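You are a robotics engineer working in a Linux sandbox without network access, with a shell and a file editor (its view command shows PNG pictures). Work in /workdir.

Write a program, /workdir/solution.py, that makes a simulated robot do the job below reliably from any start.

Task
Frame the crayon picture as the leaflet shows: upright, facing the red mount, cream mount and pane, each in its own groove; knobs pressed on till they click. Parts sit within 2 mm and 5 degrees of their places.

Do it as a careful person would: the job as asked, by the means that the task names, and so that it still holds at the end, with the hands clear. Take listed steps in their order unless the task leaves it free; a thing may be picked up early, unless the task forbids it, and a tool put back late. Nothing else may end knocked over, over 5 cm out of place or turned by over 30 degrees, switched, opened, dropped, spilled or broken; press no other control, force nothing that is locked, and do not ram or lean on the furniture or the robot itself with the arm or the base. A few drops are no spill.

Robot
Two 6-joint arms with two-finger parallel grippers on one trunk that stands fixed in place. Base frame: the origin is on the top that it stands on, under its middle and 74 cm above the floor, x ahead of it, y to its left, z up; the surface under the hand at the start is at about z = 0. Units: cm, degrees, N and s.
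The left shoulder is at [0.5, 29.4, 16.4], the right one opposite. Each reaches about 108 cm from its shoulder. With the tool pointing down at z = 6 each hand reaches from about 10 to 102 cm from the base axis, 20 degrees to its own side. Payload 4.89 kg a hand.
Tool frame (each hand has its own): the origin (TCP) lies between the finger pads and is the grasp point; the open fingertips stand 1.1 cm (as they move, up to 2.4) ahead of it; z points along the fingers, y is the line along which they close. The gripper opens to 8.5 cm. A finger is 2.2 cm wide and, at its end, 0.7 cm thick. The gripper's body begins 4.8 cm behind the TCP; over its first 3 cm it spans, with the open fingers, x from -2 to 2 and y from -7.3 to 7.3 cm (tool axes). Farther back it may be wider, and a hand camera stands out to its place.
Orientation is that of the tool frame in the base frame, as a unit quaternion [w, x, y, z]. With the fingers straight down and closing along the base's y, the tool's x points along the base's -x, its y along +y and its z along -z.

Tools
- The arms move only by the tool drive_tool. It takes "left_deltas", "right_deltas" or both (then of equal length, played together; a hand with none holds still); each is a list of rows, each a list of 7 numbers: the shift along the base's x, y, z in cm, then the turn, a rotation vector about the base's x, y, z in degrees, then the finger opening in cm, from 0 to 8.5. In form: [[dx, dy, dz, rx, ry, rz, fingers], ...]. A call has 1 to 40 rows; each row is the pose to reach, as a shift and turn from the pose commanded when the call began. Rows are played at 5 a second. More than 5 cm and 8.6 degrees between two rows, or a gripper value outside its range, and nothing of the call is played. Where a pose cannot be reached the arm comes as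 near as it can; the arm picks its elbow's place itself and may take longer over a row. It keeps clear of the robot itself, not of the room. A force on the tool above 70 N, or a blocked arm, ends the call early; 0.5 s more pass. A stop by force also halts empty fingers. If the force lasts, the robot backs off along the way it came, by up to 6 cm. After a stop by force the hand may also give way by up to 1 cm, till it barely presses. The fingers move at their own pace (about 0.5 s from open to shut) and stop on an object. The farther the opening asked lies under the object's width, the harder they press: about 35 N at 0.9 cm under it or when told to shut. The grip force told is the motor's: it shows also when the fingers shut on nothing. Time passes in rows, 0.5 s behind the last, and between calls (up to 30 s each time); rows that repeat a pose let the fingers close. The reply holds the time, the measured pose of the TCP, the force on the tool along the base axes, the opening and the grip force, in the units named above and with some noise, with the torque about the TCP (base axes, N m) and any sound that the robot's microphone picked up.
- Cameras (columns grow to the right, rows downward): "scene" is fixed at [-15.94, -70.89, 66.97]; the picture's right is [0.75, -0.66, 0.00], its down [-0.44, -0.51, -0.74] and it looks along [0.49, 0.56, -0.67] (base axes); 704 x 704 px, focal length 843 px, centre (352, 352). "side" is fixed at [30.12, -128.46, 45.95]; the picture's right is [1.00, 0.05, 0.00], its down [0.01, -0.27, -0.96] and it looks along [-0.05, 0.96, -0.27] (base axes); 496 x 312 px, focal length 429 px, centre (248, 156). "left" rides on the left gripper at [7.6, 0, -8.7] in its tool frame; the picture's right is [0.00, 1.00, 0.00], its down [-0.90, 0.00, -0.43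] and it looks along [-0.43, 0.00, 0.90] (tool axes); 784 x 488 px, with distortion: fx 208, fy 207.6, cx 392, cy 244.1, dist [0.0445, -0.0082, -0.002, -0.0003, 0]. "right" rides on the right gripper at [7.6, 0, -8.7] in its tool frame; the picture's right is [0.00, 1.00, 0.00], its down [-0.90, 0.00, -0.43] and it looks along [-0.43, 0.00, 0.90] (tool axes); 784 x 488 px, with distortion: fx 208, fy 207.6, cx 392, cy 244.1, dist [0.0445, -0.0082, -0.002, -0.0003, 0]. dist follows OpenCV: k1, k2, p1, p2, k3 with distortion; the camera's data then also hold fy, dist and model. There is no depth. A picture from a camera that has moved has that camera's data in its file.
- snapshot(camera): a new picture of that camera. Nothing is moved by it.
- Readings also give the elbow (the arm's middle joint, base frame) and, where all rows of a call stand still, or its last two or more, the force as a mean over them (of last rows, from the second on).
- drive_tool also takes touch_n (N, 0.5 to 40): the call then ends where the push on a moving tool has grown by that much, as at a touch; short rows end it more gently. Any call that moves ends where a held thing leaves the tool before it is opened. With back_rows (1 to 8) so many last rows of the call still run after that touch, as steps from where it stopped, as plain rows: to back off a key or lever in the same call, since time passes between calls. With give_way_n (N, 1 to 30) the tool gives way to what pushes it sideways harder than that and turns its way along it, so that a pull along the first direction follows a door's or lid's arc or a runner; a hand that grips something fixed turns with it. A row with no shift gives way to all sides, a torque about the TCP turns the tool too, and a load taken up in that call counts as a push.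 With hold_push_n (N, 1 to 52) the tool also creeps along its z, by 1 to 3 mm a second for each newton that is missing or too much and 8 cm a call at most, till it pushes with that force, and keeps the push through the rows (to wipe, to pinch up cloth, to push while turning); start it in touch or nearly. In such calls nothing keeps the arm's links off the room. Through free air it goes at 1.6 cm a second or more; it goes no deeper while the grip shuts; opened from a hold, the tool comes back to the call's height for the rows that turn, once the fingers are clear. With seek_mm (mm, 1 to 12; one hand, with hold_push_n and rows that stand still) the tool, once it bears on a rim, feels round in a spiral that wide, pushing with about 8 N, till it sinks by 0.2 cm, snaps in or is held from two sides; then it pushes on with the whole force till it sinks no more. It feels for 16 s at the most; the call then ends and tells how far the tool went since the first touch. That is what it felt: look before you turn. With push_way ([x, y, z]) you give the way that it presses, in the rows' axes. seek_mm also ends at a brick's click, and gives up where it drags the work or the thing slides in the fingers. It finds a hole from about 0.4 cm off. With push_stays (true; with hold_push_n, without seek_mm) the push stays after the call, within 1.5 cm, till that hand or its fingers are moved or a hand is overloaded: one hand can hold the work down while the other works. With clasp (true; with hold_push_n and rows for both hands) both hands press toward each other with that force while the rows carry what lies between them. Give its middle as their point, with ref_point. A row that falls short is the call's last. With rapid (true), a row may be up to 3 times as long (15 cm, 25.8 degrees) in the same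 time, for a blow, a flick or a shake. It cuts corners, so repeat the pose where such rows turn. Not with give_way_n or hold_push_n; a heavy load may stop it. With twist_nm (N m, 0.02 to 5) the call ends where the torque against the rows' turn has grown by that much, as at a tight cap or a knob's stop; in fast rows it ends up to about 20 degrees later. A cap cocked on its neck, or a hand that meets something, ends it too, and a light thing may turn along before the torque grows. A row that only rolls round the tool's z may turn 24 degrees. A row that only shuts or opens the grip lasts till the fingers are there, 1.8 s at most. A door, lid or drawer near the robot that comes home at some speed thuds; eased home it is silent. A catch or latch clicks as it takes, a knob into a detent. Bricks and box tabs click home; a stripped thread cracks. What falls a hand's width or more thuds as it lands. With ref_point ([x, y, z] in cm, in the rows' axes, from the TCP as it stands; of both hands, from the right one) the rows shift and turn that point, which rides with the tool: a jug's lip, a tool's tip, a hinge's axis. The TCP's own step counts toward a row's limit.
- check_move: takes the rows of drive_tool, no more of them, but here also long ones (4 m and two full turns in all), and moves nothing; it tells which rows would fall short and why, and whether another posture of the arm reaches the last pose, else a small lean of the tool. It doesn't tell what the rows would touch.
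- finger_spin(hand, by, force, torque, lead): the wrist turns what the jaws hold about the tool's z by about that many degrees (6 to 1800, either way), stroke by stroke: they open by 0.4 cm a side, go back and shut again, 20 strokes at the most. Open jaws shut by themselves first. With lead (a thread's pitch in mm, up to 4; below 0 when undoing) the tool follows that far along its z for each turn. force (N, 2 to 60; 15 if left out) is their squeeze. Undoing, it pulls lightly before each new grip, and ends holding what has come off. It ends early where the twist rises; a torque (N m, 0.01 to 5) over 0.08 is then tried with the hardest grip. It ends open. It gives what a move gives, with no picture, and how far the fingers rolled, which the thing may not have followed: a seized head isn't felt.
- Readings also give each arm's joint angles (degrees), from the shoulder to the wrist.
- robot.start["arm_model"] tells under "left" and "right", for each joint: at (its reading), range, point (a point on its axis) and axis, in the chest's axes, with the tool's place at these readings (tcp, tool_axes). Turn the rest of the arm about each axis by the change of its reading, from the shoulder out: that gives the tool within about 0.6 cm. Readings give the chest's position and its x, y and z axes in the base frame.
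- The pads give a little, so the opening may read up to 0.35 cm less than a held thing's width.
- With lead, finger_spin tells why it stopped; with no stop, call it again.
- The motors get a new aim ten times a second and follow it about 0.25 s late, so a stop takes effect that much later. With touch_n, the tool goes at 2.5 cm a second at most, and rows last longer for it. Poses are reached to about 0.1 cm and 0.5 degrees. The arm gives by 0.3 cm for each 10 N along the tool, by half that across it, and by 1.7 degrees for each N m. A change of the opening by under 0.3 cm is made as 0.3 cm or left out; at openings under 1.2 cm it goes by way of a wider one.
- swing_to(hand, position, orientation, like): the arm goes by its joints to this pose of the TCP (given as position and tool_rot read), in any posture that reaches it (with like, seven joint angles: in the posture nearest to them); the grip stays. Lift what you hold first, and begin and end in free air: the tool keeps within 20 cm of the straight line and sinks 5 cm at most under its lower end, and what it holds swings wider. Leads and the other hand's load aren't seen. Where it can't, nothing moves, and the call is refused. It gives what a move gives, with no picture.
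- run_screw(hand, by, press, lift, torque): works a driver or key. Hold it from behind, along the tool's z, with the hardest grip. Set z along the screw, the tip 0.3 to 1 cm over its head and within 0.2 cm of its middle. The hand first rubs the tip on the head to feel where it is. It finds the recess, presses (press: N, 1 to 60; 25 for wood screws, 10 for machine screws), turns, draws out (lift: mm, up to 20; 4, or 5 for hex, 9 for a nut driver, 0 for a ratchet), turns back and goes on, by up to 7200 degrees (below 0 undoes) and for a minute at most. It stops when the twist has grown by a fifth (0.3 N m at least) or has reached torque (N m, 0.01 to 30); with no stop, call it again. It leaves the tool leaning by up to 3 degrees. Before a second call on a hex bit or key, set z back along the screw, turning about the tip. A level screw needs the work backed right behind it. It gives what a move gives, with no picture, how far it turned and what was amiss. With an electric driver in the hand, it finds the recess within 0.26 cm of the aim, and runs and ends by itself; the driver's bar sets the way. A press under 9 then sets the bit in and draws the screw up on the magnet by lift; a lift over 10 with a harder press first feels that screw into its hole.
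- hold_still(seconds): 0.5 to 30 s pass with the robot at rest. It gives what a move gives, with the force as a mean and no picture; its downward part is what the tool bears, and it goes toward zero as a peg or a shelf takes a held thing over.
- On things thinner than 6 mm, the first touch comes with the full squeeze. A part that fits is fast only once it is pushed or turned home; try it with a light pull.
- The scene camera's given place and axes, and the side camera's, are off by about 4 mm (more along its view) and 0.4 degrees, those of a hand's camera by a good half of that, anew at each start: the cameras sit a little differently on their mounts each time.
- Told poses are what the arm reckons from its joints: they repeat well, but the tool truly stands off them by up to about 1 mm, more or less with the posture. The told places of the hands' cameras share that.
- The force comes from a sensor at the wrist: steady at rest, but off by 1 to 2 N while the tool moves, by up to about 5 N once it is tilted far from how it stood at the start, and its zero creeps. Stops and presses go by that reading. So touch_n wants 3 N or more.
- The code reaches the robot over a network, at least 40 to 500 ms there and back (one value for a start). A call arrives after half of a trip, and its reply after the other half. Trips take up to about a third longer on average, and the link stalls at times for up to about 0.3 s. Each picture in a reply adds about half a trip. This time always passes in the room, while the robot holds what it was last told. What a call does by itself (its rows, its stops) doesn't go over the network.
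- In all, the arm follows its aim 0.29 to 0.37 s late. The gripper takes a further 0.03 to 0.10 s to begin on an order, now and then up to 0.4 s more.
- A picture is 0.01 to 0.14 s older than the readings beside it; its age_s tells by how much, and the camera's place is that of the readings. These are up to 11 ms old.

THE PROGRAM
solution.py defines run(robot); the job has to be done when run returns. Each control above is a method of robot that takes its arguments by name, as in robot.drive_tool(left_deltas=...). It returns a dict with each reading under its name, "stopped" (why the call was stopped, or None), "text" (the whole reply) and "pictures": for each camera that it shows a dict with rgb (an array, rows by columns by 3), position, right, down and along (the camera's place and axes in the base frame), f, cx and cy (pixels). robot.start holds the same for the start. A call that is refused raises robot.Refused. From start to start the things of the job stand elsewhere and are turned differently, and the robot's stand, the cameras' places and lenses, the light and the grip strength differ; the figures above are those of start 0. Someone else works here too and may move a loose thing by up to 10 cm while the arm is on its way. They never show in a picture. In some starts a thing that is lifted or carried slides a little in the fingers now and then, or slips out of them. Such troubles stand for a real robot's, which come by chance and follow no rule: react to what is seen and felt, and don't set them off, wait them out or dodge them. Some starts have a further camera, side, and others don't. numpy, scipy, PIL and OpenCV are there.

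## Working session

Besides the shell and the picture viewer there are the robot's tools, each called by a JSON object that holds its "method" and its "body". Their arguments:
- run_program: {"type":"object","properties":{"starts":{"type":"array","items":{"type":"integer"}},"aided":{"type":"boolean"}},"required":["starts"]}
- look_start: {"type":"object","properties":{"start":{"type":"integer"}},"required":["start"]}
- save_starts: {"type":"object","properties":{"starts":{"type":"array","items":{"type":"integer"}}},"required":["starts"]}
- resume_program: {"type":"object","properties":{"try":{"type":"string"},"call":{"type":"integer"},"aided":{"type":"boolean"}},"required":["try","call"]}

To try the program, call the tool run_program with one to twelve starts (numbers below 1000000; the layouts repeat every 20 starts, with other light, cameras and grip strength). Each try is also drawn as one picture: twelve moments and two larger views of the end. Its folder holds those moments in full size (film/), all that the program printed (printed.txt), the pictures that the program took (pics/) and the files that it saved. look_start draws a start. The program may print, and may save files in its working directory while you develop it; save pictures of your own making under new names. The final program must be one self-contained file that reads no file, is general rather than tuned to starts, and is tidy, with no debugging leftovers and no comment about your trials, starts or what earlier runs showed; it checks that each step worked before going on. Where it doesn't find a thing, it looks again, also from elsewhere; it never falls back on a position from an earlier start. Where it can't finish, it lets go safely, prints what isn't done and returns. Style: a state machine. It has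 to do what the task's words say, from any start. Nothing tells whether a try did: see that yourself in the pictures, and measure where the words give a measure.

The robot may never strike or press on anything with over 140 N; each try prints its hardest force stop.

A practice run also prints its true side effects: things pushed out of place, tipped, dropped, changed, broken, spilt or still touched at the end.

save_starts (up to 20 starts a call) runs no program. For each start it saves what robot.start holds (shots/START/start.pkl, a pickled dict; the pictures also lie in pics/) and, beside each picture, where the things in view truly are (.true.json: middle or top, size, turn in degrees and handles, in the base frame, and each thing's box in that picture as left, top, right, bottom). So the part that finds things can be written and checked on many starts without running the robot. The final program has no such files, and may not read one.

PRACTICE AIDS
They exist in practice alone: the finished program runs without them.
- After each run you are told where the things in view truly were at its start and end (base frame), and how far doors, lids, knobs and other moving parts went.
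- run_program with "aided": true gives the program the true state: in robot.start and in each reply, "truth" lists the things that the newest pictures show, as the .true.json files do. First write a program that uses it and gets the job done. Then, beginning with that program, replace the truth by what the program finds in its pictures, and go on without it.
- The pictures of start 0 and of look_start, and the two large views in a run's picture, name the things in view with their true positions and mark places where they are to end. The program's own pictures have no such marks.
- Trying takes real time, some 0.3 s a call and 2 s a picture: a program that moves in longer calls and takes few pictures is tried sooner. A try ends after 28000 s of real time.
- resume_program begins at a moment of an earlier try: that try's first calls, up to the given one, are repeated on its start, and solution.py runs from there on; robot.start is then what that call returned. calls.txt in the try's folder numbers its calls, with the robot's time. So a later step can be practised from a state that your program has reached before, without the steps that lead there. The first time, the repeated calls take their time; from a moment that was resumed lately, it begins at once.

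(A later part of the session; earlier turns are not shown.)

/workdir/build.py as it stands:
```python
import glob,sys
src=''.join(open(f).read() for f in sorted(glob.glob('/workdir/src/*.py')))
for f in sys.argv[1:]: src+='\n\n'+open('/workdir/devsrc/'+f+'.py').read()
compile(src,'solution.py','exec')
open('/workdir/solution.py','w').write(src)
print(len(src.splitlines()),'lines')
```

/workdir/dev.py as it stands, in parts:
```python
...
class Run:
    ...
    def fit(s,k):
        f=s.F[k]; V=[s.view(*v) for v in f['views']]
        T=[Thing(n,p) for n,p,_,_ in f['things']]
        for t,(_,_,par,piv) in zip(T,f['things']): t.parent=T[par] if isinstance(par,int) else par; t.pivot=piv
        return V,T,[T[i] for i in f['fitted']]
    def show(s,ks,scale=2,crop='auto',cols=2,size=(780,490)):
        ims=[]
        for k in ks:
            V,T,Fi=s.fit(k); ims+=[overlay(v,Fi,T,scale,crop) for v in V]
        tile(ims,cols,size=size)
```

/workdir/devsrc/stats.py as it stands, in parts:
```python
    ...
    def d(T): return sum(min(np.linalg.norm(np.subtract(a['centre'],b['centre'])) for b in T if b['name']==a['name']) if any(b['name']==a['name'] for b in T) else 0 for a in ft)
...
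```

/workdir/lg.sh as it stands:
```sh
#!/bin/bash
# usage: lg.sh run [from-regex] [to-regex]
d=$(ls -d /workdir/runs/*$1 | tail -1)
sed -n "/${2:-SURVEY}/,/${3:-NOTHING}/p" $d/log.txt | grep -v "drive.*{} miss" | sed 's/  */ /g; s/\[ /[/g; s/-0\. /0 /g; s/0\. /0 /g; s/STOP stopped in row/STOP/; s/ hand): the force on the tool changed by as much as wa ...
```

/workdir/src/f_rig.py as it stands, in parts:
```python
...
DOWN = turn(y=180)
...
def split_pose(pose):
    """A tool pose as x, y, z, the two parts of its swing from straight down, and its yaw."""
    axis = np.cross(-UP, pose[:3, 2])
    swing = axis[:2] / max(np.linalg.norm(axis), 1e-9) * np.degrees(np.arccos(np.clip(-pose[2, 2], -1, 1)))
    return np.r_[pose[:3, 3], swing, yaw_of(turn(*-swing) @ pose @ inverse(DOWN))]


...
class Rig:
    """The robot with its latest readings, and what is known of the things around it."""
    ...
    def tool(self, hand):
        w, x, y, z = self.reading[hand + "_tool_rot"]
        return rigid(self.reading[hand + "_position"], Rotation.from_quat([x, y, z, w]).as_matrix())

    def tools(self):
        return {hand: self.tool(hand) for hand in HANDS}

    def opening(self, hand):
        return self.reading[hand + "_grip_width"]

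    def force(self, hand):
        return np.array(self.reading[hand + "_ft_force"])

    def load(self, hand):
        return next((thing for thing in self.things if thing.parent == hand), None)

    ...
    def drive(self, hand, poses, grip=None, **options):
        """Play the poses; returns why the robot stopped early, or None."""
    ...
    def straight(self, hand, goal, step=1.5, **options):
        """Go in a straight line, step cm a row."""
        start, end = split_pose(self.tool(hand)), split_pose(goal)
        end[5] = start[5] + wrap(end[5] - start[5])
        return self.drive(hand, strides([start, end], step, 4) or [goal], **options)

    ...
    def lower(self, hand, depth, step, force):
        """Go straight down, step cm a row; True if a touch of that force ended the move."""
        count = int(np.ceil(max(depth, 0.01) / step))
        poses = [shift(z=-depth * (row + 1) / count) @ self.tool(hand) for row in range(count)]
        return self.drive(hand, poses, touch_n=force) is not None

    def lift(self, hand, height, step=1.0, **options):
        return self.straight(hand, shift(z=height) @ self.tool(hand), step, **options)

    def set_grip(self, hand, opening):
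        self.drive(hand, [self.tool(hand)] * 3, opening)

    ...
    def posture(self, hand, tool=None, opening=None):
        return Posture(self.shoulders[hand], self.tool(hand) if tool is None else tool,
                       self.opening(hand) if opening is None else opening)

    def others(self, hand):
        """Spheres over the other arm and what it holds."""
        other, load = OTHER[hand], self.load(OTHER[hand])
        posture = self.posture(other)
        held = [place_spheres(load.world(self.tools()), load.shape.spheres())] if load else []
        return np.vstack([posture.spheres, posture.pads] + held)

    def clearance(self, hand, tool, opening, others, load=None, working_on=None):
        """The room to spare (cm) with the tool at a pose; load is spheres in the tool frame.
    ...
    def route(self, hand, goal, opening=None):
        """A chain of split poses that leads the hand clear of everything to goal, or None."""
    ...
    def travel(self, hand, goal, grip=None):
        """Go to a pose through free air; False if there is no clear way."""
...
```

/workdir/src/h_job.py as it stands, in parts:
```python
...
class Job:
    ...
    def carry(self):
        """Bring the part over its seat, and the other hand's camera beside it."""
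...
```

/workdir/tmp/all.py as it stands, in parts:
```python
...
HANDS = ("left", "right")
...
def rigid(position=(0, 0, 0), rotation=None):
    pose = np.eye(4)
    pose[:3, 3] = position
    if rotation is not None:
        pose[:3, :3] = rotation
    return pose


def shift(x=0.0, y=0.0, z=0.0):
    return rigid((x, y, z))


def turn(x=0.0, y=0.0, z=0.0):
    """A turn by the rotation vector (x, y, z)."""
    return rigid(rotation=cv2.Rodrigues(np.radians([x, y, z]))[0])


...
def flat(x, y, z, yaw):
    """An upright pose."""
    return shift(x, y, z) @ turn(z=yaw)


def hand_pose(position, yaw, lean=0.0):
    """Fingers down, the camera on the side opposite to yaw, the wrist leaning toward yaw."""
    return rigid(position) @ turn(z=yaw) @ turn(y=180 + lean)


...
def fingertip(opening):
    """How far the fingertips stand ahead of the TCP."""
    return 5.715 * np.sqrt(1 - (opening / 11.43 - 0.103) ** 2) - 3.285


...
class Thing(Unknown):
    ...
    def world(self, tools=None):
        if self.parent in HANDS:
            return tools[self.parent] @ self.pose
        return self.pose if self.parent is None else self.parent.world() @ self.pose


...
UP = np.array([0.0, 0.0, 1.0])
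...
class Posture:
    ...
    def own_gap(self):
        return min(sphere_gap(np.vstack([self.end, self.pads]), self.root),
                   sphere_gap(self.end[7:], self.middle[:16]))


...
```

```bash
cd /workdir && ./lg.sh 014_start43 SURVEY "VERIFY" | cut -c1-170 | grep -v "fit#.*pane"; python3 - <<'E'
exec(open('dev.py').read())
print(cv2.__version__, hasattr(cv2,'createLineSegmentDetector'))
R=Run('014_start43'); 
V,T,F=R.fit(50)
for v in V: print(v.hand,{h:split_pose(v.tools[h]).round(1) for h in HANDS})
print([ (t.name,split_pose(t.world(V[0].tools)@DOWN).round(2)) for t in F])
R.show([50],2,None,2,(900,560))
E
grep -n "_ft_force" runs/014_start43/texts.txt | awk -F'[][,]' '{m=$2*$2+$3*$3+$4*$4; if(m>6) print}' | head
```

```text
 0.0 == SURVEY call 0 cpu 1
 25.9 found [('foot', [34.8, 0.3, 88.0]), ('leaflet', [52.9, -2.2, 0.2]), ('board', [35.0, -39.0, -82.1]), ('board', [32.3, 31.8, -109.0])]
 25.9 == CALIBRATE call 14 cpu 14
 54.4 joint#0 [4, 5, 6, 7] foot 0.72 [-0.31 0.03 -0.02 0 0 0.04] | board 0.84 [0.36 -0.05 0 0 0 -0.09] | board 0.84 [0.07 -0.03 0.02 0 0 -0.03] off [0 -0.01 -0.01 -0.04 0
 54.4 mount right [-0.16 -0.03 -0.02 -0.15 -0.15 -0.05] foot [34.76 -0.01 -0.02 0 0 88.04]
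 77.6 joint#1 [8, 9, 10, 11] foot 0.71 [0.06 -0.03 -0.02 0 0 0.07] | board 0.87 [-0.03 0.1 0 0 0 0.07] | board 0.81 [-0.02 -0.01 0.01 0 0 0.04] off [0 0.01 0 -0.01 0 0 ]
 77.6 mount left [0.23 0.08 -0.58 -0.12 -0.21 -0.04] foot [34.79 0.05 -0.04 0 0 88.12]
 77.6 == IDENTIFY call 33 cpu 17
 96.7 fit#4 board [12, 13] 0.88 moved [-0.05 0.09 0 0 0 -0.01]
 96.7 sheets [('cream mount', [0.0, -10.5, -179.8]), ('picture', [-0.0, -4.3, -180.0]), ('pane', [-0.0, 1.9, 179.9]), ('red mount', [0.0, 7.9, -179.9])]
 96.7 == PLAN call 39 cpu 19
 96.7 plan right post grasp [0 0 12.9 0 0 180 ] spin 0 front 1
 96.7 == APPROACH post right call 39 cpu 19
 106.1 fit#19 board [14] 0.90 moved [0.05 -0.23 0 0 0 -0.03]
 106.1 fit#22 post [14] 0.81 moved [-0.02 -0.01 0 0.04 0 0.43]
 113.2 drive right {'touch_n': 5} miss [0 -0.01 -0.04 -0.23 0.31 -0.03] F [0.2 0.1 0.3] open 6.01 
 113.2 == GRASP post right call 45 cpu 21
 120.3 drive right {'touch_n': 15} rel [-28.46 -7.1 1.43 -0.49 0.23 -169.84] F [-0.1 0.5 -0.8] open 3.61 
 122.2 == CARRY post right call 49 cpu 21
 139.2 == ALIGN post right call 52 cpu 24
 139.2 fit#26 foot [16, 17] 0.72 moved [-0.08 -0.01 0.08 -0.01 0 -0.11]
 139.2 fit#29 post [16, 17] 0.80 moved [-0.01 -0.01 -0.08 0.12 0.28 -0.07]
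 139.2 joint#30 [16, 17] foot 0.72 [0 0 0 0 0 -0.02] | post 0.79 [0 0 0 0 -0.01 -0.04] off [0.14 -0.03 -0.09 -0.07 -0.01 0.08]
 143.4 drive right {'touch_n': 3} rel [-0.03 0.03 1.82 0.29 0.26 -0.21] F [-0.1 0.6 -0.4] open 3.61 
 143.4 == INSERT post right call 55 cpu 25
 147.9 drive right {'touch_n': 12} rel [-0.04 0.03 0.49 0.29 0.26 -0.21] F [0.5 -0.3 -0.6] open 3.61 
 149.3 drive right {'touch_n': 12} rel [-0.03 0 0.26 0.29 0.26 -0.21] F [-0.3 -0.4 -0.5] open 3.61 
 152.8 drive right {'touch_n': 15} rel [0.04 -0.02 -0.03 0.21 0.18 -0.21] F [-0.5 0.4 1.6] open 3.61 STOP 14 (right) touch
 152.8 == RELEASE post right call 58 cpu 25
 154.7 drive right {} rel [0.04 -0.02 -0.03 0.21 0.18 -0.21] F [-0.2 0.3 0.6] open 5.24 
 158.2 == VERIFY post right call 60 cpu 25
4.12.0 True
right {'left': array([ 20.2,  17.7,  11.6,  -4.6, -12. , 102.6]), 'right': array([35.1,  8.9, 17.3,  0. , -0.2, 88.2])}
left {'left': array([ 20.2,  17.7,  11.6,  -4.6, -12.1, 102.6]), 'right': array([35.1,  8.9, 17.3, -0. , -0.2, 88.1])}
[('foot', array([34.78, -0.  , -0.01, -0.  , -0.01, 88.  ])), ('post', array([ 35.02,   8.77,   4.2 ,  -0.13,   0.2 , -91.94])), ('post', array([34.5 , -8.99,  1.17,  0.05, -0.05, 87.63]))]
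464:left_ft_force: [-1.1, -2.2, 1.4]
```

View /workdir/tmp/a.png

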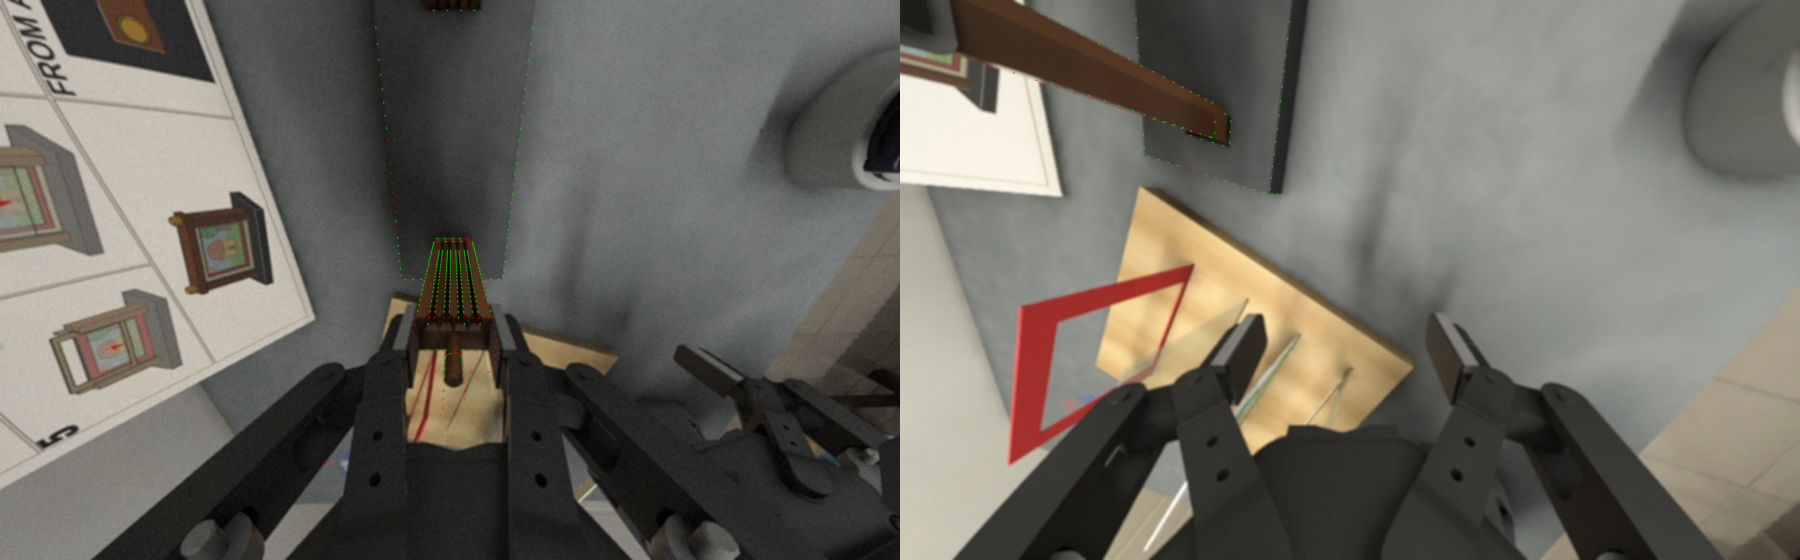

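```bash
cd /workdir && cat > devsrc/xp.py <<'E'
np.set_printoptions(precision=2,suppress=True,linewidth=200)
class X:
    def __init__(s,robot):
        s.r=robot
        if 'arm_model' not in robot.start: robot.start['arm_model']={'left':{'point':[[0.5,29.4,0]]},'right':{'point':[[0.5,-29.4,0]]}}
        s.rig=Rig(robot); s.n=0
    def truth(s,name,cam='left',save=None):
        r=s.r.snapshot(camera=cam)
        if save: cv2.imwrite('x_%02d_%s.png'%(s.n,save),np.asarray(r['pictures'][cam]['rgb'])[...,::-1]); s.n+=1
        T=[t for t in r['truth'] if name in t['name']]
        print('  truth',save or '',[(t['centre'],t['yaw'],t['tilt'],t['foot_top_z']) for t in T])
        return T[0] if T else None
    def say(s,what,h,r=None):
        g=s.rig; print(what,'t %.1f'%g.reading['time_s'],split_pose(g.tool(h)),'F',g.force(h),'open %.2f'%g.opening(h),str(r)[:70] if r else '',[l for l in g.reading['text'].split('\n') if l.startswith('heard')] or '')
E
cat > devsrc/x1.py <<'E'
def run(robot):
    x=X(robot); rig=x.rig; h='left'
    x.say('start',h); x.say('start','right')
    rig.set_grip(h,6)
    rig.travel(h,hand_pose((38,30,25),0))
    t=x.truth('pane',h,'over'); b=x.truth('sheet board',h)
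    P=flat(*t['centre'],t['yaw']); B=flat(*b['centre'],b['yaw'])
    rig.travel(h,hand_pose((t['centre'][0]-4,t['centre'][1],12),0)); x.truth('pane',h,'close')
    yaw=t['yaw']+90
    tip=fingertip(6)
    rig.travel(h,hand_pose((*t['centre'][:2],2.0+tip+1),yaw))
    r=rig.lower(h,1.5,0.1,4); x.say('touch',h,r)
    T=rig.tool(h); d=-P[:3,1]*np.sign(P[0,1])
    r=rig.drive(h,[shift(*d*0.4*i)@T for i in range(1,21)],hold_push_n=5); x.say('drag',h,r)
    x.truth('pane',h,'dragged')
    T=rig.tool(h)
    r=rig.drive(h,[rigid(T[:3,3])@turn(z=2*i)@rigid(-T[:3,3])@T for i in range(1,16)],hold_push_n=5); x.say('turn',h,r)
    x.truth('pane',h,'turned')
    rig.lift(h,5); rig.set_grip(h,0)
    r=rig.lower(h,3,0.5,4);r=rig.lower(h,2,0.1,4); x.say('touch',h,r)
    T=rig.tool(h)
    r=rig.drive(h,[rigid(T[:3,3])@turn(z=-2*i)@rigid(-T[:3,3])@T for i in range(1,16)],hold_push_n=5); x.say('turn closed',h,r)
    x.truth('pane',h,'turned')
    T=rig.tool(h)
    r=rig.drive(h,[shift(*d*0.4*i)@T for i in range(1,11)],hold_push_n=5); x.say('drag closed',h,r)
    rig.lift(h,8)
    x.truth('pane',h,'dragged'); x.truth('sheet board',h)
E
python3 build.py xp x1
```

```text
1485 lines
```

{"method": "resume_program", "body": {"try": "013_start21", "call": 177, "aided": true}}

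```text
start 21: the program ran to its end; ended at 458 s after 22 calls; force stops 0; side effects: none; picture: runs/017_start21/film.png
truly, at the start (base frame, cm): slate frame foot middle [31.3, 2.1, 1.3], turned -24.0 degrees; grooved frame post middle [40.8, -33.3, 8.8], turned -95.0 degrees; grooved frame post middle [40.2, -40.8, 8.8], turned -95.0 degrees; frame top rail middle [35.4, -25.9, 3.3], turned -5.0 degrees; mounted crayon picture middle [30.1, 28.8, 6.7], turned -81.0 degrees; red window mount middle [42.4, 30.7, 6.6], turned -81.0 degrees; cream window mount middle [24.0, 27.8, 6.6], turned -81.0 degrees; acrylic pane middle [36.2, 29.7, 6.6], turned -81.0 degrees; brass frame knob middle [28.9, -32.3, 2.7], turned -95.0 degrees; brass frame knob middle [28.2, -39.8, 2.7], turned -95.0 degrees; picture frame leaflet middle [62.6, 1.7, 13.3], turned -91.0 degrees; sheet board middle [34.1, 29.4, 0.9], turned -81.0 degrees; frame parts board middle [34.8, -33.8, 1.6], turned -95.0 degrees
truly, at the end (base frame, cm): slate frame foot middle [31.3, 2.1, 1.3], turned -24.0 degrees; grooved frame post middle [39.5, -1.5, 9.4], turned 156.0 degrees; grooved frame post middle [23.0, 5.7, 9.4], turned -24.0 degrees; frame top rail middle [35.4, -25.9, 3.3], turned -5.0 degrees; mounted crayon picture middle [31.7, 3.1, 8.7], turned -24.0 degrees; red window mount middle [31.5, 2.4, 8.7], turned -24.0 degrees; cream window mount middle [31.1, 1.8, 8.7], turned -24.0 degrees; acrylic pane middle [32.3, 29.1, 1.9], turned -80.0 degrees; brass frame knob middle [28.9, -32.3, 2.7], turned -95.0 degrees; brass frame knob middle [28.2, -39.8, 2.7], turned -95.0 degrees; sheet board middle [34.1, 29.4, 0.9], turned -81.0 degrees; frame parts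 board middle [34.8, -33.8, 1.6], turned -95.0 degrees; picture frame leaflet middle [62.6, 1.7, 13.3], turned -91.0 degrees
start t 412.7 [46.03 32.96 39.98 -0.23  0.11  0.11] F [-0.6 -0.4 -0.3] open 0.00  
start t 412.7 [ 46.   -32.95  39.97   0.    -0.     0.11] F [ 0.3  0.2 -0.2] open 5.24  
  truth over [([42.9, 30.7, 1.9], -81.0, 90, [1.8, 2.0])]
  truth  [([34.1, 29.4, 0.9], -81.0, 0, [0.0, 1.8])]
  truth close [([42.9, 30.7, 1.9], -81.0, 90, [1.8, 2.0])]
touch t 425.6 [42.91 30.76  3.92 -0.11 -0.12  8.38] F [-0.6 -0.2  0.9] open 6.00 True 
drag t 430.7 [34.99 29.49  3.92  0.02 -0.23  8.38] F [1.2 0.6 3.6] open 6.04  
  truth dragged [([35.8, 29.7, 1.9], -80.0, 90, [1.8, 2.0])]
turn t 435.4 [35.01 29.49  3.92  0.18 -0.18 38.43] F [0.  0.1 4.1] open 6.04  
  truth turned [([35.5, 29.6, 1.9], -79.0, 90, [1.8, 2.0])]
touch t 446.9 [35.04 29.46  4.44  0.04 -0.11 38.54] F [-0.3 -0.2  0.7] open 0.00 True 
turn closed t 451.0 [35.04 29.48  4.42 -0.55 -0.39  8.72] F [ 0.  -1.2  5.5] open 0.00  
  truth turned [([35.5, 29.6, 1.9], -79.0, 90, [1.8, 2.0])]
drag closed t 454.5 [31.07 28.85  4.42 -0.43 -0.38  8.6 ] F [0.5 0.5 5.8] open 0.00  
  truth dragged [([32.3, 29.1, 1.9], -80.0, 90, [1.8, 2.0])]
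  truth  [([34.1, 29.4, 0.9], -81.0, 0, [0.0, 1.8])]
```

```bash
cd /workdir && ls runs/017_start21; python3 - <<'E'
import cv2,numpy as np,glob
f=sorted(glob.glob('runs/017_start21/x_*.png'))
ims=[cv2.imread(f[i]) for i in (0,1,2,5)]
cv2.imwrite('tmp/a.png',np.vstack([np.hstack(ims[:2]),np.hstack(ims[2:])]))
E
```

```text
calls.txt
film
film.png
pics
printed.txt
solution.py
x_00_over.png
x_01_close.png
x_02_dragged.png
x_03_turned.png
x_04_turned.png
x_05_dragged.png
```

View /workdir/tmp/a.png

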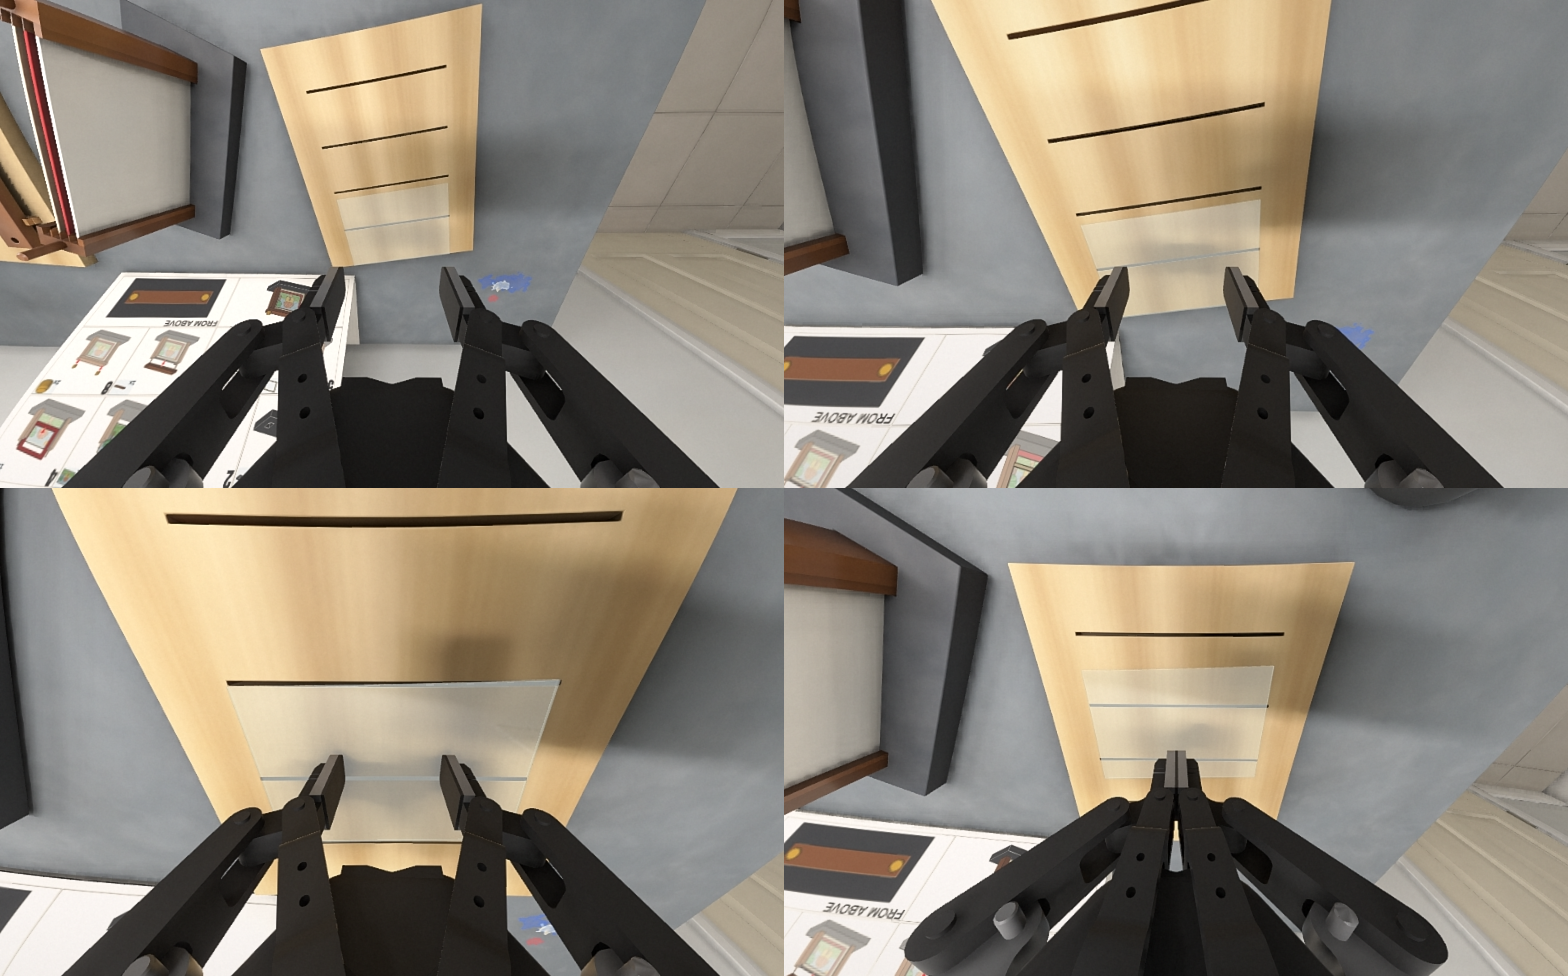

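```bash
cd /workdir && tail -3 runs/017_start21/calls.txt; cat >> devsrc/xp.py <<'E'
def edge_pose(P,d,pitch,opening,side):
    a=np.radians(pitch); z=np.cos(a)*d-np.sin(a)*UP; y=np.sin(a)*d+np.cos(a)*UP
    return rigid(P+opening/2*y-fingertip(opening)*z,np.c_[np.cross(side*y,z),side*y,z])
E
cat > devsrc/x1.py <<'E'
def run(robot):
    x=X(robot); rig=x.rig; A,B='left','right'
    t=x.truth('pane',A)
    P=flat(*t['centre'],t['yaw']); d=P[:3,0]; z0=1.8; L=17.05
    E=P[:3,3]-d*L/2; H=P[:3,3]+d*L/2; E[2]=H[2]=z0
    w=4.0
    rig.lift(A,8); rig.set_grip(A,w); rig.set_grip(B,0)
    side=1 if edge_pose(E,d,83,w,1)[0,0]<0 else -1
    print(rig.travel(A,shift(z=3)@edge_pose(E-0.6*d,d,83,w,side)))
    yawB=np.degrees(np.arctan2(d[1],d[0]))
    TB=hand_pose(H+0.5*d+UP*1.1*np.sin(np.radians(35)),yawB,35)
    TB=rigid(TB[:3,3]+d*1.1*np.cos(np.radians(35))*-1)@rigid(rotation=TB[:3,:3])@shift(z=-fingertip(0))
    rig.lift(B,3)
    print(rig.travel(B,shift(z=22)@TB)); rig.straight(B,shift(z=1)@TB)
    x.say('B',B,rig.lower(B,1.5,0.08,4))
    rig.lift(A,-2)
    x.say('A',A,rig.lower(A,1.5,0.08,4))
    x.truth('pane',B,'down')
    T=rig.tool(A); r=rig.drive(A,[shift(*d*0.06*i)@T for i in range(1,40)],touch_n=4); x.say('push',A,r); x.say('B',B)
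    x.truth('pane',B,'pushed')
    T=rig.tool(A)
    def arc(th): return shift(*(d*L*(1-np.cos(np.radians(th)))+UP*L*np.sin(np.radians(th))))
    r=rig.drive(A,[T]*5+[arc(0.4*i)@T for i in range(1,26)],hold_push_n=4,push_way=[float(v) for v in d]); x.say('raise',A,r); x.say('B',B)
    x.truth('pane',B,'raised'); x.truth('pane',A,'raised')
E
python3 build.py xp x1
```

```text
197 457.5 s drive_tool
198 457.8 s snapshot
199 458.2 s snapshot
1485 lines
```

{"method": "resume_program", "body": {"try": "017_start21", "call": 199, "aided": true}}

```text
start 21: the program ran to its end; ended at 507 s after 16 calls; force stops 0; side effects: none; picture: runs/018_start21/film.png
truly, at the start (base frame, cm): slate frame foot middle [31.3, 2.1, 1.3], turned -24.0 degrees; grooved frame post middle [40.8, -33.3, 8.8], turned -95.0 degrees; grooved frame post middle [40.2, -40.8, 8.8], turned -95.0 degrees; frame top rail middle [35.4, -25.9, 3.3], turned -5.0 degrees; mounted crayon picture middle [30.1, 28.8, 6.7], turned -81.0 degrees; red window mount middle [42.4, 30.7, 6.6], turned -81.0 degrees; cream window mount middle [24.0, 27.8, 6.6], turned -81.0 degrees; acrylic pane middle [36.2, 29.7, 6.6], turned -81.0 degrees; brass frame knob middle [28.9, -32.3, 2.7], turned -95.0 degrees; brass frame knob middle [28.2, -39.8, 2.7], turned -95.0 degrees; picture frame leaflet middle [62.6, 1.7, 13.3], turned -91.0 degrees; sheet board middle [34.1, 29.4, 0.9], turned -81.0 degrees; frame parts board middle [34.8, -33.8, 1.6], turned -95.0 degrees
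truly, at the end (base frame, cm): slate frame foot middle [31.3, 2.1, 1.3], turned -24.0 degrees; grooved frame post middle [39.5, -1.5, 9.4], turned 156.0 degrees; grooved frame post middle [23.0, 5.7, 9.4], turned -24.0 degrees; frame top rail middle [35.4, -25.9, 3.3], turned -5.0 degrees; mounted crayon picture middle [31.7, 3.1, 8.7], turned -24.0 degrees; red window mount middle [31.5, 2.4, 8.7], turned -24.0 degrees; cream window mount middle [31.1, 1.8, 8.7], turned -24.0 degrees; acrylic pane middle [32.3, 29.1, 1.9], turned -80.0 degrees; brass frame knob middle [28.9, -32.3, 2.7], turned -95.0 degrees; brass frame knob middle [28.2, -39.8, 2.7], turned -95.0 degrees; sheet board middle [34.1, 29.4, 0.9], turned -81.0 degrees; picture frame leaflet middle [62.6, 1.7, 13.3], turned -91.0 degrees
  truth  [([32.3, 29.1, 1.9], -80.0, 90, [1.8, 2.0])]
False
False
B t 482.7 [ 34.01  19.71   4.34  34.58   6.23 -80.04] F [-1.   1.5  2.2] open 0.00 True 
A t 489.6 [31.08 28.83 16.77 -0.44 -0.26  8.6 ] F [-0.8 -0.1 -0.2] open 4.00  
  truth down [([32.3, 29.1, 1.9], -80.0, 90, [1.8, 2.0])]
push t 498.9 [31.46 26.57 16.78 -0.44 -0.26  8.6 ] F [-1.   0.2 -0.2] open 4.00  
B t 498.9 [ 34.01  19.71   4.34  34.58   6.23 -80.04] F [-1.2  1.   1.8] open 0.00  
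  truth pushed [([32.3, 29.1, 1.9], -80.0, 90, [1.8, 2.0])]
raise t 506.4 [31.76 24.49 19.71 -0.33 -0.25  8.6 ] F [-1.   1.7 -1. ] open 3.96  
B t 506.4 [ 34.01  19.68   4.37  34.93   6.27 -80.03] F [-1.2 -0.8  2.1] open 0.00  
  truth raised [([32.3, 29.1, 1.9], -80.0, 90, [1.8, 2.0])]
  truth raised [([32.3, 29.1, 1.9], -80.0, 90, [1.8, 2.0])]
```

```bash
cd /workdir && cat >> dev.py <<'E'
class Fake:
    class Refused(Exception): pass
    def __init__(s,tools=None,openings=None):
        s.T=dict(tools or {'left':hand_pose((46,33,40),0),'right':hand_pose((46,-33,40),0)}); s.O=dict(openings or {'left':8.5,'right':8.5})
        s.start=s.read(); s.start['arm_model']={'left':{'point':[[0.5,29.4,0]]},'right':{'point':[[0.5,-29.4,0]]}}; s.start['chest position']=[0,0,16.4]
    def read(s):
        r={'stopped':None,'text':'','time_s':0}
        for h in HANDS:
            q=Rotation.from_matrix(s.T[h][:3,:3]).as_quat(); r[h+'_position']=list(s.T[h][:3,3]); r[h+'_tool_rot']=[q[3],*q[:3]]; r[h+'_grip_width']=s.O[h]; r[h+'_ft_force']=[0,0,0]
        return r
    def drive_tool(s,**k):
        for h in HANDS:
            if h+'_deltas' in k:
                row=k[h+'_deltas'][-1]; s.T[h]=rigid(s.T[h][:3,3]+row[:3],turn(*row[3:6])[:3,:3]@s.T[h][:3,:3]); s.O[h]=row[6]
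        return s.read()
E
python3 - <<'E'
exec(open('dev.py').read()); exec(open('devsrc/xp.py').read())
rig=Rig(Fake({'left':hand_pose((31,29,20),8),'right':hand_pose((46,-33,40),0)}))
P=flat(32.3,29.1,1.9,-80); d=P[:3,0];E=P[:3,3]-d*8.5
for side in(1,-1):
  for pitch in (83,65,45):
    T=shift(z=3)@edge_pose(E,d,pitch,4,side); p=rig.posture('left',T,4)
    print(side,pitch,split_pose(T),p.reached,p.own_gap(),p.roll,p.heading,rig.clearance('left',T,4,None))
E
head -30 runs/018_start21/printed.txt | tail -3; sed -n 1,5p runs/018_start21/calls.txt; grep -m3 -n "" runs/018_start21/pics/*.json | head -3 | cut -c1-200
```

```text
1 83 [  31.12   35.79    7.38   -6.89   -1.22 -170.  ] True 9.51991685561351 -147.4897932969758 42.31622738346449 3.5853384041180867
1 65 [  30.97   36.62    7.79  -24.62   -4.34 -170.  ] True 10.486294978548937 -132.53469950057132 54.650083964634206 3.3918447626479757
1 45 [  30.79   37.65    7.91  -44.32   -7.81 -170.  ] True 11.03839401116932 -117.4095228752732 63.745283687909456 3.1500000000000004
-1 83 [31.12 35.79  7.38 -6.89 -1.22 10.  ] True 9.51991685561351 32.51020670302424 42.31622738346449 3.5853384041180867
-1 65 [ 30.97  36.62   7.79 -24.62  -4.34  10.  ] True 10.486294978548937 47.46530049942868 54.650083964634206 3.3918447626479757
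-1 45 [ 30.79  37.65   7.91 -44.32  -7.81  10.  ] True 11.03839401116932 62.59047712472683 63.745283687909456 3.1500000000000004
B t 506.4 [ 34.01  19.68   4.37  34.93   6.27 -80.03] F [-1.2 -0.8  2.1] open 0.00  
  truth raised [([32.3, 29.1, 1.9], -80.0, 90, [1.8, 2.0])]
  truth raised [([32.3, 29.1, 1.9], -80.0, 90, [1.8, 2.0])]
1 1.6 s drive_tool
2 4.1 s drive_tool
3 5.6 s drive_tool
4 7.7 s drive_tool
5 9.4 s drive_tool
runs/018_start21/pics/241_left.json:1:{"position": [23.39, 27.75, 20.93], "right": [-0.1505, 0.9885, -0.007], "down": [0.891, 0.1388, 0.4323], "along": [0.4283, 0.0588, -0.9017], "f": 208.0, "cx": 392
runs/018_start21/pics/242_left.json:1:{"position": [23.39, 27.75, 20.93], "right": [-0.1505, 0.9885, -0.007], "down": [0.891, 0.1388, 0.4323], "along": [0.4283, 0.0588, -0.9017], "f": 208.0, "cx": 392
runs/018_start21/pics/254_right.json:1:{"position": [33.81, 20.98, 15.89], "right": [0.9848, 0.1736, -0.0047], "down": [0.1704, -0.9708, -0.1688], "along": [-0.0339, 0.1654, -0.9856], "f": 208.0, "cx"
```

```bash
cd /workdir && python3 - <<'E'
exec(open('dev.py').read()); exec(open('devsrc/xp.py').read())
rig=Rig(Fake({'left':hand_pose((31,29,20),8),'right':hand_pose((46,-33,40),0)}))
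P=flat(32.3,29.1,1.9,-80); d=P[:3,0];E=P[:3,3]-d*8.5
T=shift(z=3)@edge_pose(E,d,83,4,-1)
print(rig.route('left',T))
print(edge_pose(E,d,83,4,1))
E
sed -n '200,$p' runs/018_start21/calls.txt | head -5
```

```text
[array([31., 29., 20.,  0., -0.,  8.]), array([31.12, 35.79,  7.38, -6.89, -1.22, 10.  ])]
[[ 0.98  0.17  0.02 31.12]
 [ 0.17 -0.98 -0.12 35.79]
 [ 0.    0.12 -0.99  4.38]
 [ 0.    0.    0.    1.  ]]
200 458.6 s snapshot
201 461.6 s drive_tool
202 463.4 s drive_tool
203 465.5 s drive_tool
204 467.6 s drive_tool
```

```bash
cd /workdir && python3 - <<'E'
s=open('devsrc/x1.py').read()
s=s.replace("    print(rig.travel(A,shift(z=3)@edge_pose(E-0.6*d,d,83,w,side)))","""    G=shift(z=3)@edge_pose(E-0.6*d,d,83,w,side)
    if not rig.travel(A,G):
        print(rig.shoulders,split_pose(G),rig.clearance(A,G,4,None),rig.clearance(A,G,4,rig.others(A)),rig.posture(A,G).own_gap()); return""")
open('devsrc/x1.py','w').write(s)
E
python3 build.py xp x1
```

```text
1487 lines
```

{"method": "resume_program", "body": {"try": "017_start21", "call": 199, "aided": true}}

```text
start 21: the program ran to its end; ended at 466 s after 4 calls; force stops 0; side effects: none; picture: runs/019_start21/film.png
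truly, at the start (base frame, cm): slate frame foot middle [31.3, 2.1, 1.3], turned -24.0 degrees; grooved frame post middle [40.8, -33.3, 8.8], turned -95.0 degrees; grooved frame post middle [40.2, -40.8, 8.8], turned -95.0 degrees; frame top rail middle [35.4, -25.9, 3.3], turned -5.0 degrees; mounted crayon picture middle [30.1, 28.8, 6.7], turned -81.0 degrees; red window mount middle [42.4, 30.7, 6.6], turned -81.0 degrees; cream window mount middle [24.0, 27.8, 6.6], turned -81.0 degrees; acrylic pane middle [36.2, 29.7, 6.6], turned -81.0 degrees; brass frame knob middle [28.9, -32.3, 2.7], turned -95.0 degrees; brass frame knob middle [28.2, -39.8, 2.7], turned -95.0 degrees; picture frame leaflet middle [62.6, 1.7, 13.3], turned -91.0 degrees; sheet board middle [34.1, 29.4, 0.9], turned -81.0 degrees; frame parts board middle [34.8, -33.8, 1.6], turned -95.0 degrees
truly, at the end (base frame, cm): slate frame foot middle [31.3, 2.1, 1.3], turned -24.0 degrees; grooved frame post middle [39.5, -1.5, 9.4], turned 156.0 degrees; grooved frame post middle [23.0, 5.7, 9.4], turned -24.0 degrees; frame top rail middle [35.4, -25.9, 3.3], turned -5.0 degrees; mounted crayon picture middle [31.7, 3.1, 8.7], turned -24.0 degrees; red window mount middle [31.5, 2.4, 8.7], turned -24.0 degrees; cream window mount middle [31.1, 1.8, 8.7], turned -24.0 degrees; acrylic pane middle [32.3, 29.1, 1.9], turned -80.0 degrees; brass frame knob middle [28.9, -32.3, 2.7], turned -95.0 degrees; brass frame knob middle [28.2, -39.8, 2.7], turned -95.0 degrees; sheet board middle [34.1, 29.4, 0.9], turned -81.0 degrees; frame parts board middle [34.8, -33.8, 1.6], turned -95.0 degrees; picture frame leaflet middle [62.6, 1.7, 13.3], turned -91.0 degrees
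  truth  [([32.3, 29.1, 1.9], -80.0, 90, [1.8, 2.0])]
{'left': array([ 5.99, 41.99, 16.39]), 'right': array([  5.99, -42.01,  16.39])} [31.01 36.4   7.28 -6.89 -1.22 10.  ] -0.8732014052450534 -0.8732014052450534 3.4267985947549464
```

```bash
cd /workdir && python3 - <<'E'
import pickle,numpy as np
for i in range(20):
    s=pickle.load(open(f'shots/{i}/start.pkl','rb')); m=s['arm_model']
    print(i,np.round(m['left']['point'][0],1),np.round(m['right']['point'][0],1),np.round(m['left']['axis'][0],2),s['chest position'],np.round(m['left']['point'][1],1),m['left']['at'][0])
E
```

```text
0 [ 6. 42.  0.] [  6. -42.   0.] [ 0.  0. -1.] [0.01, 0.0, 16.41] [ 0.5 29.4  0. ] 23.55
1 [ 6. 42.  0.] [  6. -42.   0.] [ 0.  0. -1.] [-0.01, 0.01, 16.39] [ 4.1 28.3  0. ] 7.87
2 [ 6. 42.  0.] [  6. -42.   0.] [ 0.  0. -1.] [-0.0, 0.02, 16.39] [11.6 29.4  0. ] -23.8
3 [ 6. 42.  0.] [  6. -42.   0.] [ 0.  0. -1.] [-0.01, -0.01, 16.4] [ 1.9 28.8  0. ] 17.32
4 [ 6. 42.  0.] [  6. -42.   0.] [ 0.  0. -1.] [0.0, 0.01, 16.4] [ 6.  28.2  0. ] -0.14
5 [ 6. 42.  0.] [  6. -42.   0.] [ 0.  0. -1.] [-0.0, -0.01, 16.38] [ 2.8 28.6  0. ] 13.54
6 [ 6. 42.  0.] [  6. -42.   0.] [ 0.  0. -1.] [0.01, 0.01, 16.41] [ 4.8 28.3  0. ] 5.21
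7 [ 6. 42.  0.] [  6. -42.   0.] [ 0.  0. -1.] [0.01, 0.01, 16.4] [ 6.5 28.2  0. ] -1.9
8 [ 6. 42.  0.] [  6. -42.   0.] [ 0.  0. -1.] [-0.0, -0.0, 16.38] [ 8.  28.3  0. ] -8.12
9 [ 6. 42.  0.] [  6. -42.   0.] [ 0.  0. -1.] [-0.0, -0.01, 16.4] [-2.7 31.3  0. ] 39.15
10 [ 6. 42.  0.] [  6. -42.   0.] [ 0.  0. -1.] [-0.01, -0.01, 16.4] [ 3.6 28.4  0. ] 9.95
11 [ 6. 42.  0.] [  6. -42.   0.] [ 0.  0. -1.] [-0.01, -0.01, 16.4] [ 1.4 29.   0. ] 19.54
12 [ 6. 42.  0.] [  6. -42.   0.] [ 0.  0. -1.] [-0.0, 0.01, 16.38] [ 8.1 28.4  0. ] -8.6
13 [ 6. 42.  0.] [  6. -42.   0.] [ 0.  0. -1.] [0.02, 0.0, 16.41] [17.8 34.8  0. ] -58.59
14 [ 6. 42.  0.] [  6. -42.   0.] [ 0.  0. -1.] [-0.0, -0.0, 16.4] [ 7.9 28.3  0. ] -7.87
15 [ 6. 42.  0.] [  6. -42.   0.] [ 0.  0. -1.] [0.0, 0.0, 16.41] [ 4.4 28.3  0. ] 6.71
16 [ 6. 42.  0.] [  6. -42.   0.] [ 0.  0. -1.] [0.0, -0.01, 16.38] [ 4.6 28.3  0. ] 6.04
17 [ 6. 42.  0.] [  6. -42.   0.] [ 0.  0. -1.] [0.02, -0.01, 16.4] [ 0.  29.6  0. ] 25.61
18 [ 6. 42.  0.] [  6. -42.   0.] [ 0.  0. -1.] [0.01, 0.01, 16.38] [13.1 30.2  0. ] -30.94
19 [ 6. 42.  0.] [  6. -42.   0.] [ 0.  0. -1.] [-0.0, 0.01, 16.4] [ 2.1 28.8  0. ] 16.22
```

```bash
cd /workdir && sed -i "s/\[\[0.5,29.4,0\]\]/[[6,42,0]]/; s/\[\[0.5,-29.4,0\]\]/[[6,-42,0]]/" dev.py devsrc/xp.py && python3 - <<'E'
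exec(open('dev.py').read()); exec(open('devsrc/xp.py').read())
rig=Rig(Fake({'left':hand_pose((31,29,20),8),'right':hand_pose((46,-33,40),0)}))
P=flat(32.3,29.1,1.9,-80)
for nm,d,L in (('+x',P[:3,0],17),('-x',-P[:3,0],17),('+y',P[:3,1],12),('-y',-P[:3,1],12)):
 E=P[:3,3]-d*L/2
 for h in HANDS:
  for side in(1,-1):
    print(nm,d,h,side,[(round(rig.clearance(h,shift(z=3)@edge_pose(E,d,pitch,4,side),4,None),1),int(rig.posture(h,edge_pose(E,d,pitch,4,side)).roll)) for pitch in (83,65,45)])
E
```

```text
+x [ 0.17 -0.98  0.  ] left 1 [(2.7, -164), (1.0, -141), (-1.4, -118)]
+x [ 0.17 -0.98  0.  ] left -1 [(-0.7, 15), (-3.8, 38), (-4.7, 61)]
+x [ 0.17 -0.98  0.  ] right 1 [(np.float64(3.6), -125), (-99.0, -120), (-99.0, -112)]
+x [ 0.17 -0.98  0.  ] right -1 [(np.float64(3.6), 54), (-99.0, 59), (-99.0, 67)]
-x [-0.17  0.98 -0.  ] left 1 [(np.float64(3.6), -27), (2.9, -40), (1.9, -55)]
-x [-0.17  0.98 -0.  ] left -1 [(np.float64(3.6), 152), (2.9, 139), (1.9, 124)]
-x [-0.17  0.98 -0.  ] right 1 [(np.float64(3.6), 44), (np.float64(3.4), 41), (np.float64(3.2), 41)]
-x [-0.17  0.98 -0.  ] right -1 [(np.float64(3.6), -135), (np.float64(3.4), -138), (np.float64(3.2), -138)]
+y [0.98 0.17 0.  ] left 1 [(0.9, 77), (-99.0, 71), (-99.0, 61)]
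+y [0.98 0.17 0.  ] left -1 [(0.9, -102), (-99.0, -108), (-99.0, -118)]
+y [0.98 0.17 0.  ] right 1 [(np.float64(3.6), 143), (2.7, 147), (1.0, 147)]
+y [0.98 0.17 0.  ] right -1 [(np.float64(3.6), -36), (0.8, -32), (-3.1, -32)]
-y [-0.98 -0.17 -0.  ] left 1 [(np.float64(3.6), -96), (np.float64(3.4), -95), (np.float64(3.2), -93)]
-y [-0.98 -0.17 -0.  ] left -1 [(np.float64(3.6), 83), (np.float64(3.4), 84), (np.float64(3.2), 86)]
-y [-0.98 -0.17 -0.  ] right 1 [(np.float64(3.6), -44), (np.float64(3.4), -51), (-99.0, -60)]
-y [-0.98 -0.17 -0.  ] right -1 [(np.float64(3.6), 135), (np.float64(3.4), 128), (-99.0, 119)]
```

```bash
cd /workdir && sed -i 's/    side=1 if .*/    side=1/' devsrc/x1.py && python3 build.py xp x1
```

```text
1487 lines
```

{"method": "resume_program", "body": {"try": "017_start21", "call": 199, "aided": true}}

```text
start 21: the program ran to its end; ended at 508 s after 18 calls; force stops 0; side effects: frame pane is still touched; picture: runs/020_start21/film.png
truly, at the start (base frame, cm): slate frame foot middle [31.3, 2.1, 1.3], turned -24.0 degrees; grooved frame post middle [40.8, -33.3, 8.8], turned -95.0 degrees; grooved frame post middle [40.2, -40.8, 8.8], turned -95.0 degrees; frame top rail middle [35.4, -25.9, 3.3], turned -5.0 degrees; mounted crayon picture middle [30.1, 28.8, 6.7], turned -81.0 degrees; red window mount middle [42.4, 30.7, 6.6], turned -81.0 degrees; cream window mount middle [24.0, 27.8, 6.6], turned -81.0 degrees; acrylic pane middle [36.2, 29.7, 6.6], turned -81.0 degrees; brass frame knob middle [28.9, -32.3, 2.7], turned -95.0 degrees; brass frame knob middle [28.2, -39.8, 2.7], turned -95.0 degrees; picture frame leaflet middle [62.6, 1.7, 13.3], turned -91.0 degrees; sheet board middle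 [34.1, 29.4, 0.9], turned -81.0 degrees; frame parts board middle [34.8, -33.8, 1.6], turned -95.0 degrees
truly, at the end (base frame, cm): slate frame foot middle [31.3, 2.1, 1.3], turned -24.0 degrees; grooved frame post middle [39.5, -1.5, 9.4], turned 156.0 degrees; grooved frame post middle [23.0, 5.7, 9.4], turned -24.0 degrees; frame top rail middle [35.4, -25.9, 3.3], turned -5.0 degrees; mounted crayon picture middle [31.7, 3.1, 8.7], turned -24.0 degrees; red window mount middle [31.5, 2.4, 8.7], turned -24.0 degrees; cream window mount middle [31.1, 1.8, 8.7], turned -24.0 degrees; acrylic pane middle [32.4, 28.6, 1.9], turned -80.0 degrees; brass frame knob middle [28.9, -32.3, 2.7], turned -95.0 degrees; brass frame knob middle [28.2, -39.8, 2.7], turned -95.0 degrees; sheet board middle [34.1, 29.4, 0.9], turned -81.0 degrees; picture frame leaflet middle [62.6, 1.7, 13.3], turned -91.0 degrees
  truth  [([32.3, 29.1, 1.9], -80.0, 90, [1.8, 2.0])]
True
B t 487.8 [ 33.98  19.69   4.34  34.49   6.12 -80.13] F [-1.3  1.6  2. ] open 0.00 True 
A t 493.5 [  31.06   36.46    4.41   -7.01   -1.43 -169.88] F [-0.7  0.3  1. ] open 4.00 True 
  truth down [([32.3, 29.1, 1.9], -80.0, 90, [1.8, 2.0])]
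push t 499.4 [  31.23   35.24    4.48   -7.     -1.54 -169.88] F [-1.8  0.9  1.1] open 4.00 stopped in row 24 (left hand): the force on the tool changed by as muc 
B t 499.4 [ 33.99  19.63   4.45  34.49   6.12 -80.13] F [-1.   0.5  1.9] open 0.00  
  truth pushed [([32.4, 28.6, 1.9], -80.0, 90, [1.8, 2.0])]
raise t 506.9 [  31.58   33.2     7.36   -7.12   -1.55 -169.88] F [-1.3  0.5 -0.7] open 4.00  
B t 506.9 [ 34.    19.63   4.48  34.49   6.12 -80.13] F [-1.3  0.7  2.8] open 0.00  
  truth raised [([32.4, 28.6, 1.9], -80.0, 90, [1.8, 2.0])]
  truth raised [([32.4, 28.6, 1.9], -80.0, 90, [1.8, 2.0])]
```

```bash
cd /workdir && cat > devsrc/x1.py <<'E'
def run(robot):
    x=X(robot); rig=x.rig; A,B='left','right'
    t=x.truth('pane',A)
    P=flat(*t['centre'],t['yaw']); d=P[:3,0]; z0=1.8; L=17.05
    E=P[:3,3]-d*L/2; H=P[:3,3]+d*L/2; E[2]=H[2]=z0
    w=4.0; side=1; a0=85
    rig.lift(A,8); rig.set_grip(A,w); rig.set_grip(B,0)
    rig.travel(A,shift(z=3)@edge_pose(E-0.5*d,d,a0,w,side))
    yawB=np.degrees(np.arctan2(d[1],d[0])); lb=30
    TB=hand_pose(H-0.7*d+UP*(0.2+1.1*np.sin(np.radians(lb)))-d*1.1*np.cos(np.radians(lb)),yawB,lb)@shift(z=-fingertip(0))
    rig.lift(B,3)
    print(rig.travel(B,shift(z=22)@TB)); rig.straight(B,shift(z=1)@TB)
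    x.say('B free',B)
    x.say('B',B,rig.lower(B,1.5,0.08,4))
    rig.lift(A,-2); x.say('A free',A)
    x.say('A',A,rig.lower(A,1.5,0.08,4))
    x.say('B',B,rig.drive(B,[rig.tool(B)]*4,hold_push_n=5,push_way=[0,0,-1],push_stays=True))
    T=rig.tool(A); tip=carry(T,(0,-side*w/2,fingertip(w))); print('tip',tip,E)
    E[2]=tip[2]-0.05; H=E+L*d
    def at(th,pitch,adv):
        u=-d*np.cos(np.radians(th))+UP*np.sin(np.radians(th))
        return edge_pose(H+u*(L-adv),d,pitch,w,side)
    r=rig.drive(A,[at(0,a0,v) for v in np.linspace(-0.5,0.35,10)]+[at(th,a0,0.35+0.03*th) for th in np.linspace(0.3,6,14)]); x.say('raise',A,r); x.say('B',B)
    x.truth('pane',B,'raised')
    r=rig.drive(A,[at(6+14*f,a0-35*f,0.53+0.6*f) for f in np.linspace(0,1,20)]); x.say('roll',A,r); x.say('B',B)
    x.truth('pane',B,'rolled')
    T=rig.tool(A)
    r=rig.drive(A,[T@shift(z=v) for v in np.linspace(0,2.5,12)]); x.say('advance',A,r); x.say('B',B)
    x.truth('pane',B,'advanced'); x.truth('pane',A,'advanced')
E
python3 build.py xp x1
```

```text
1490 lines
```

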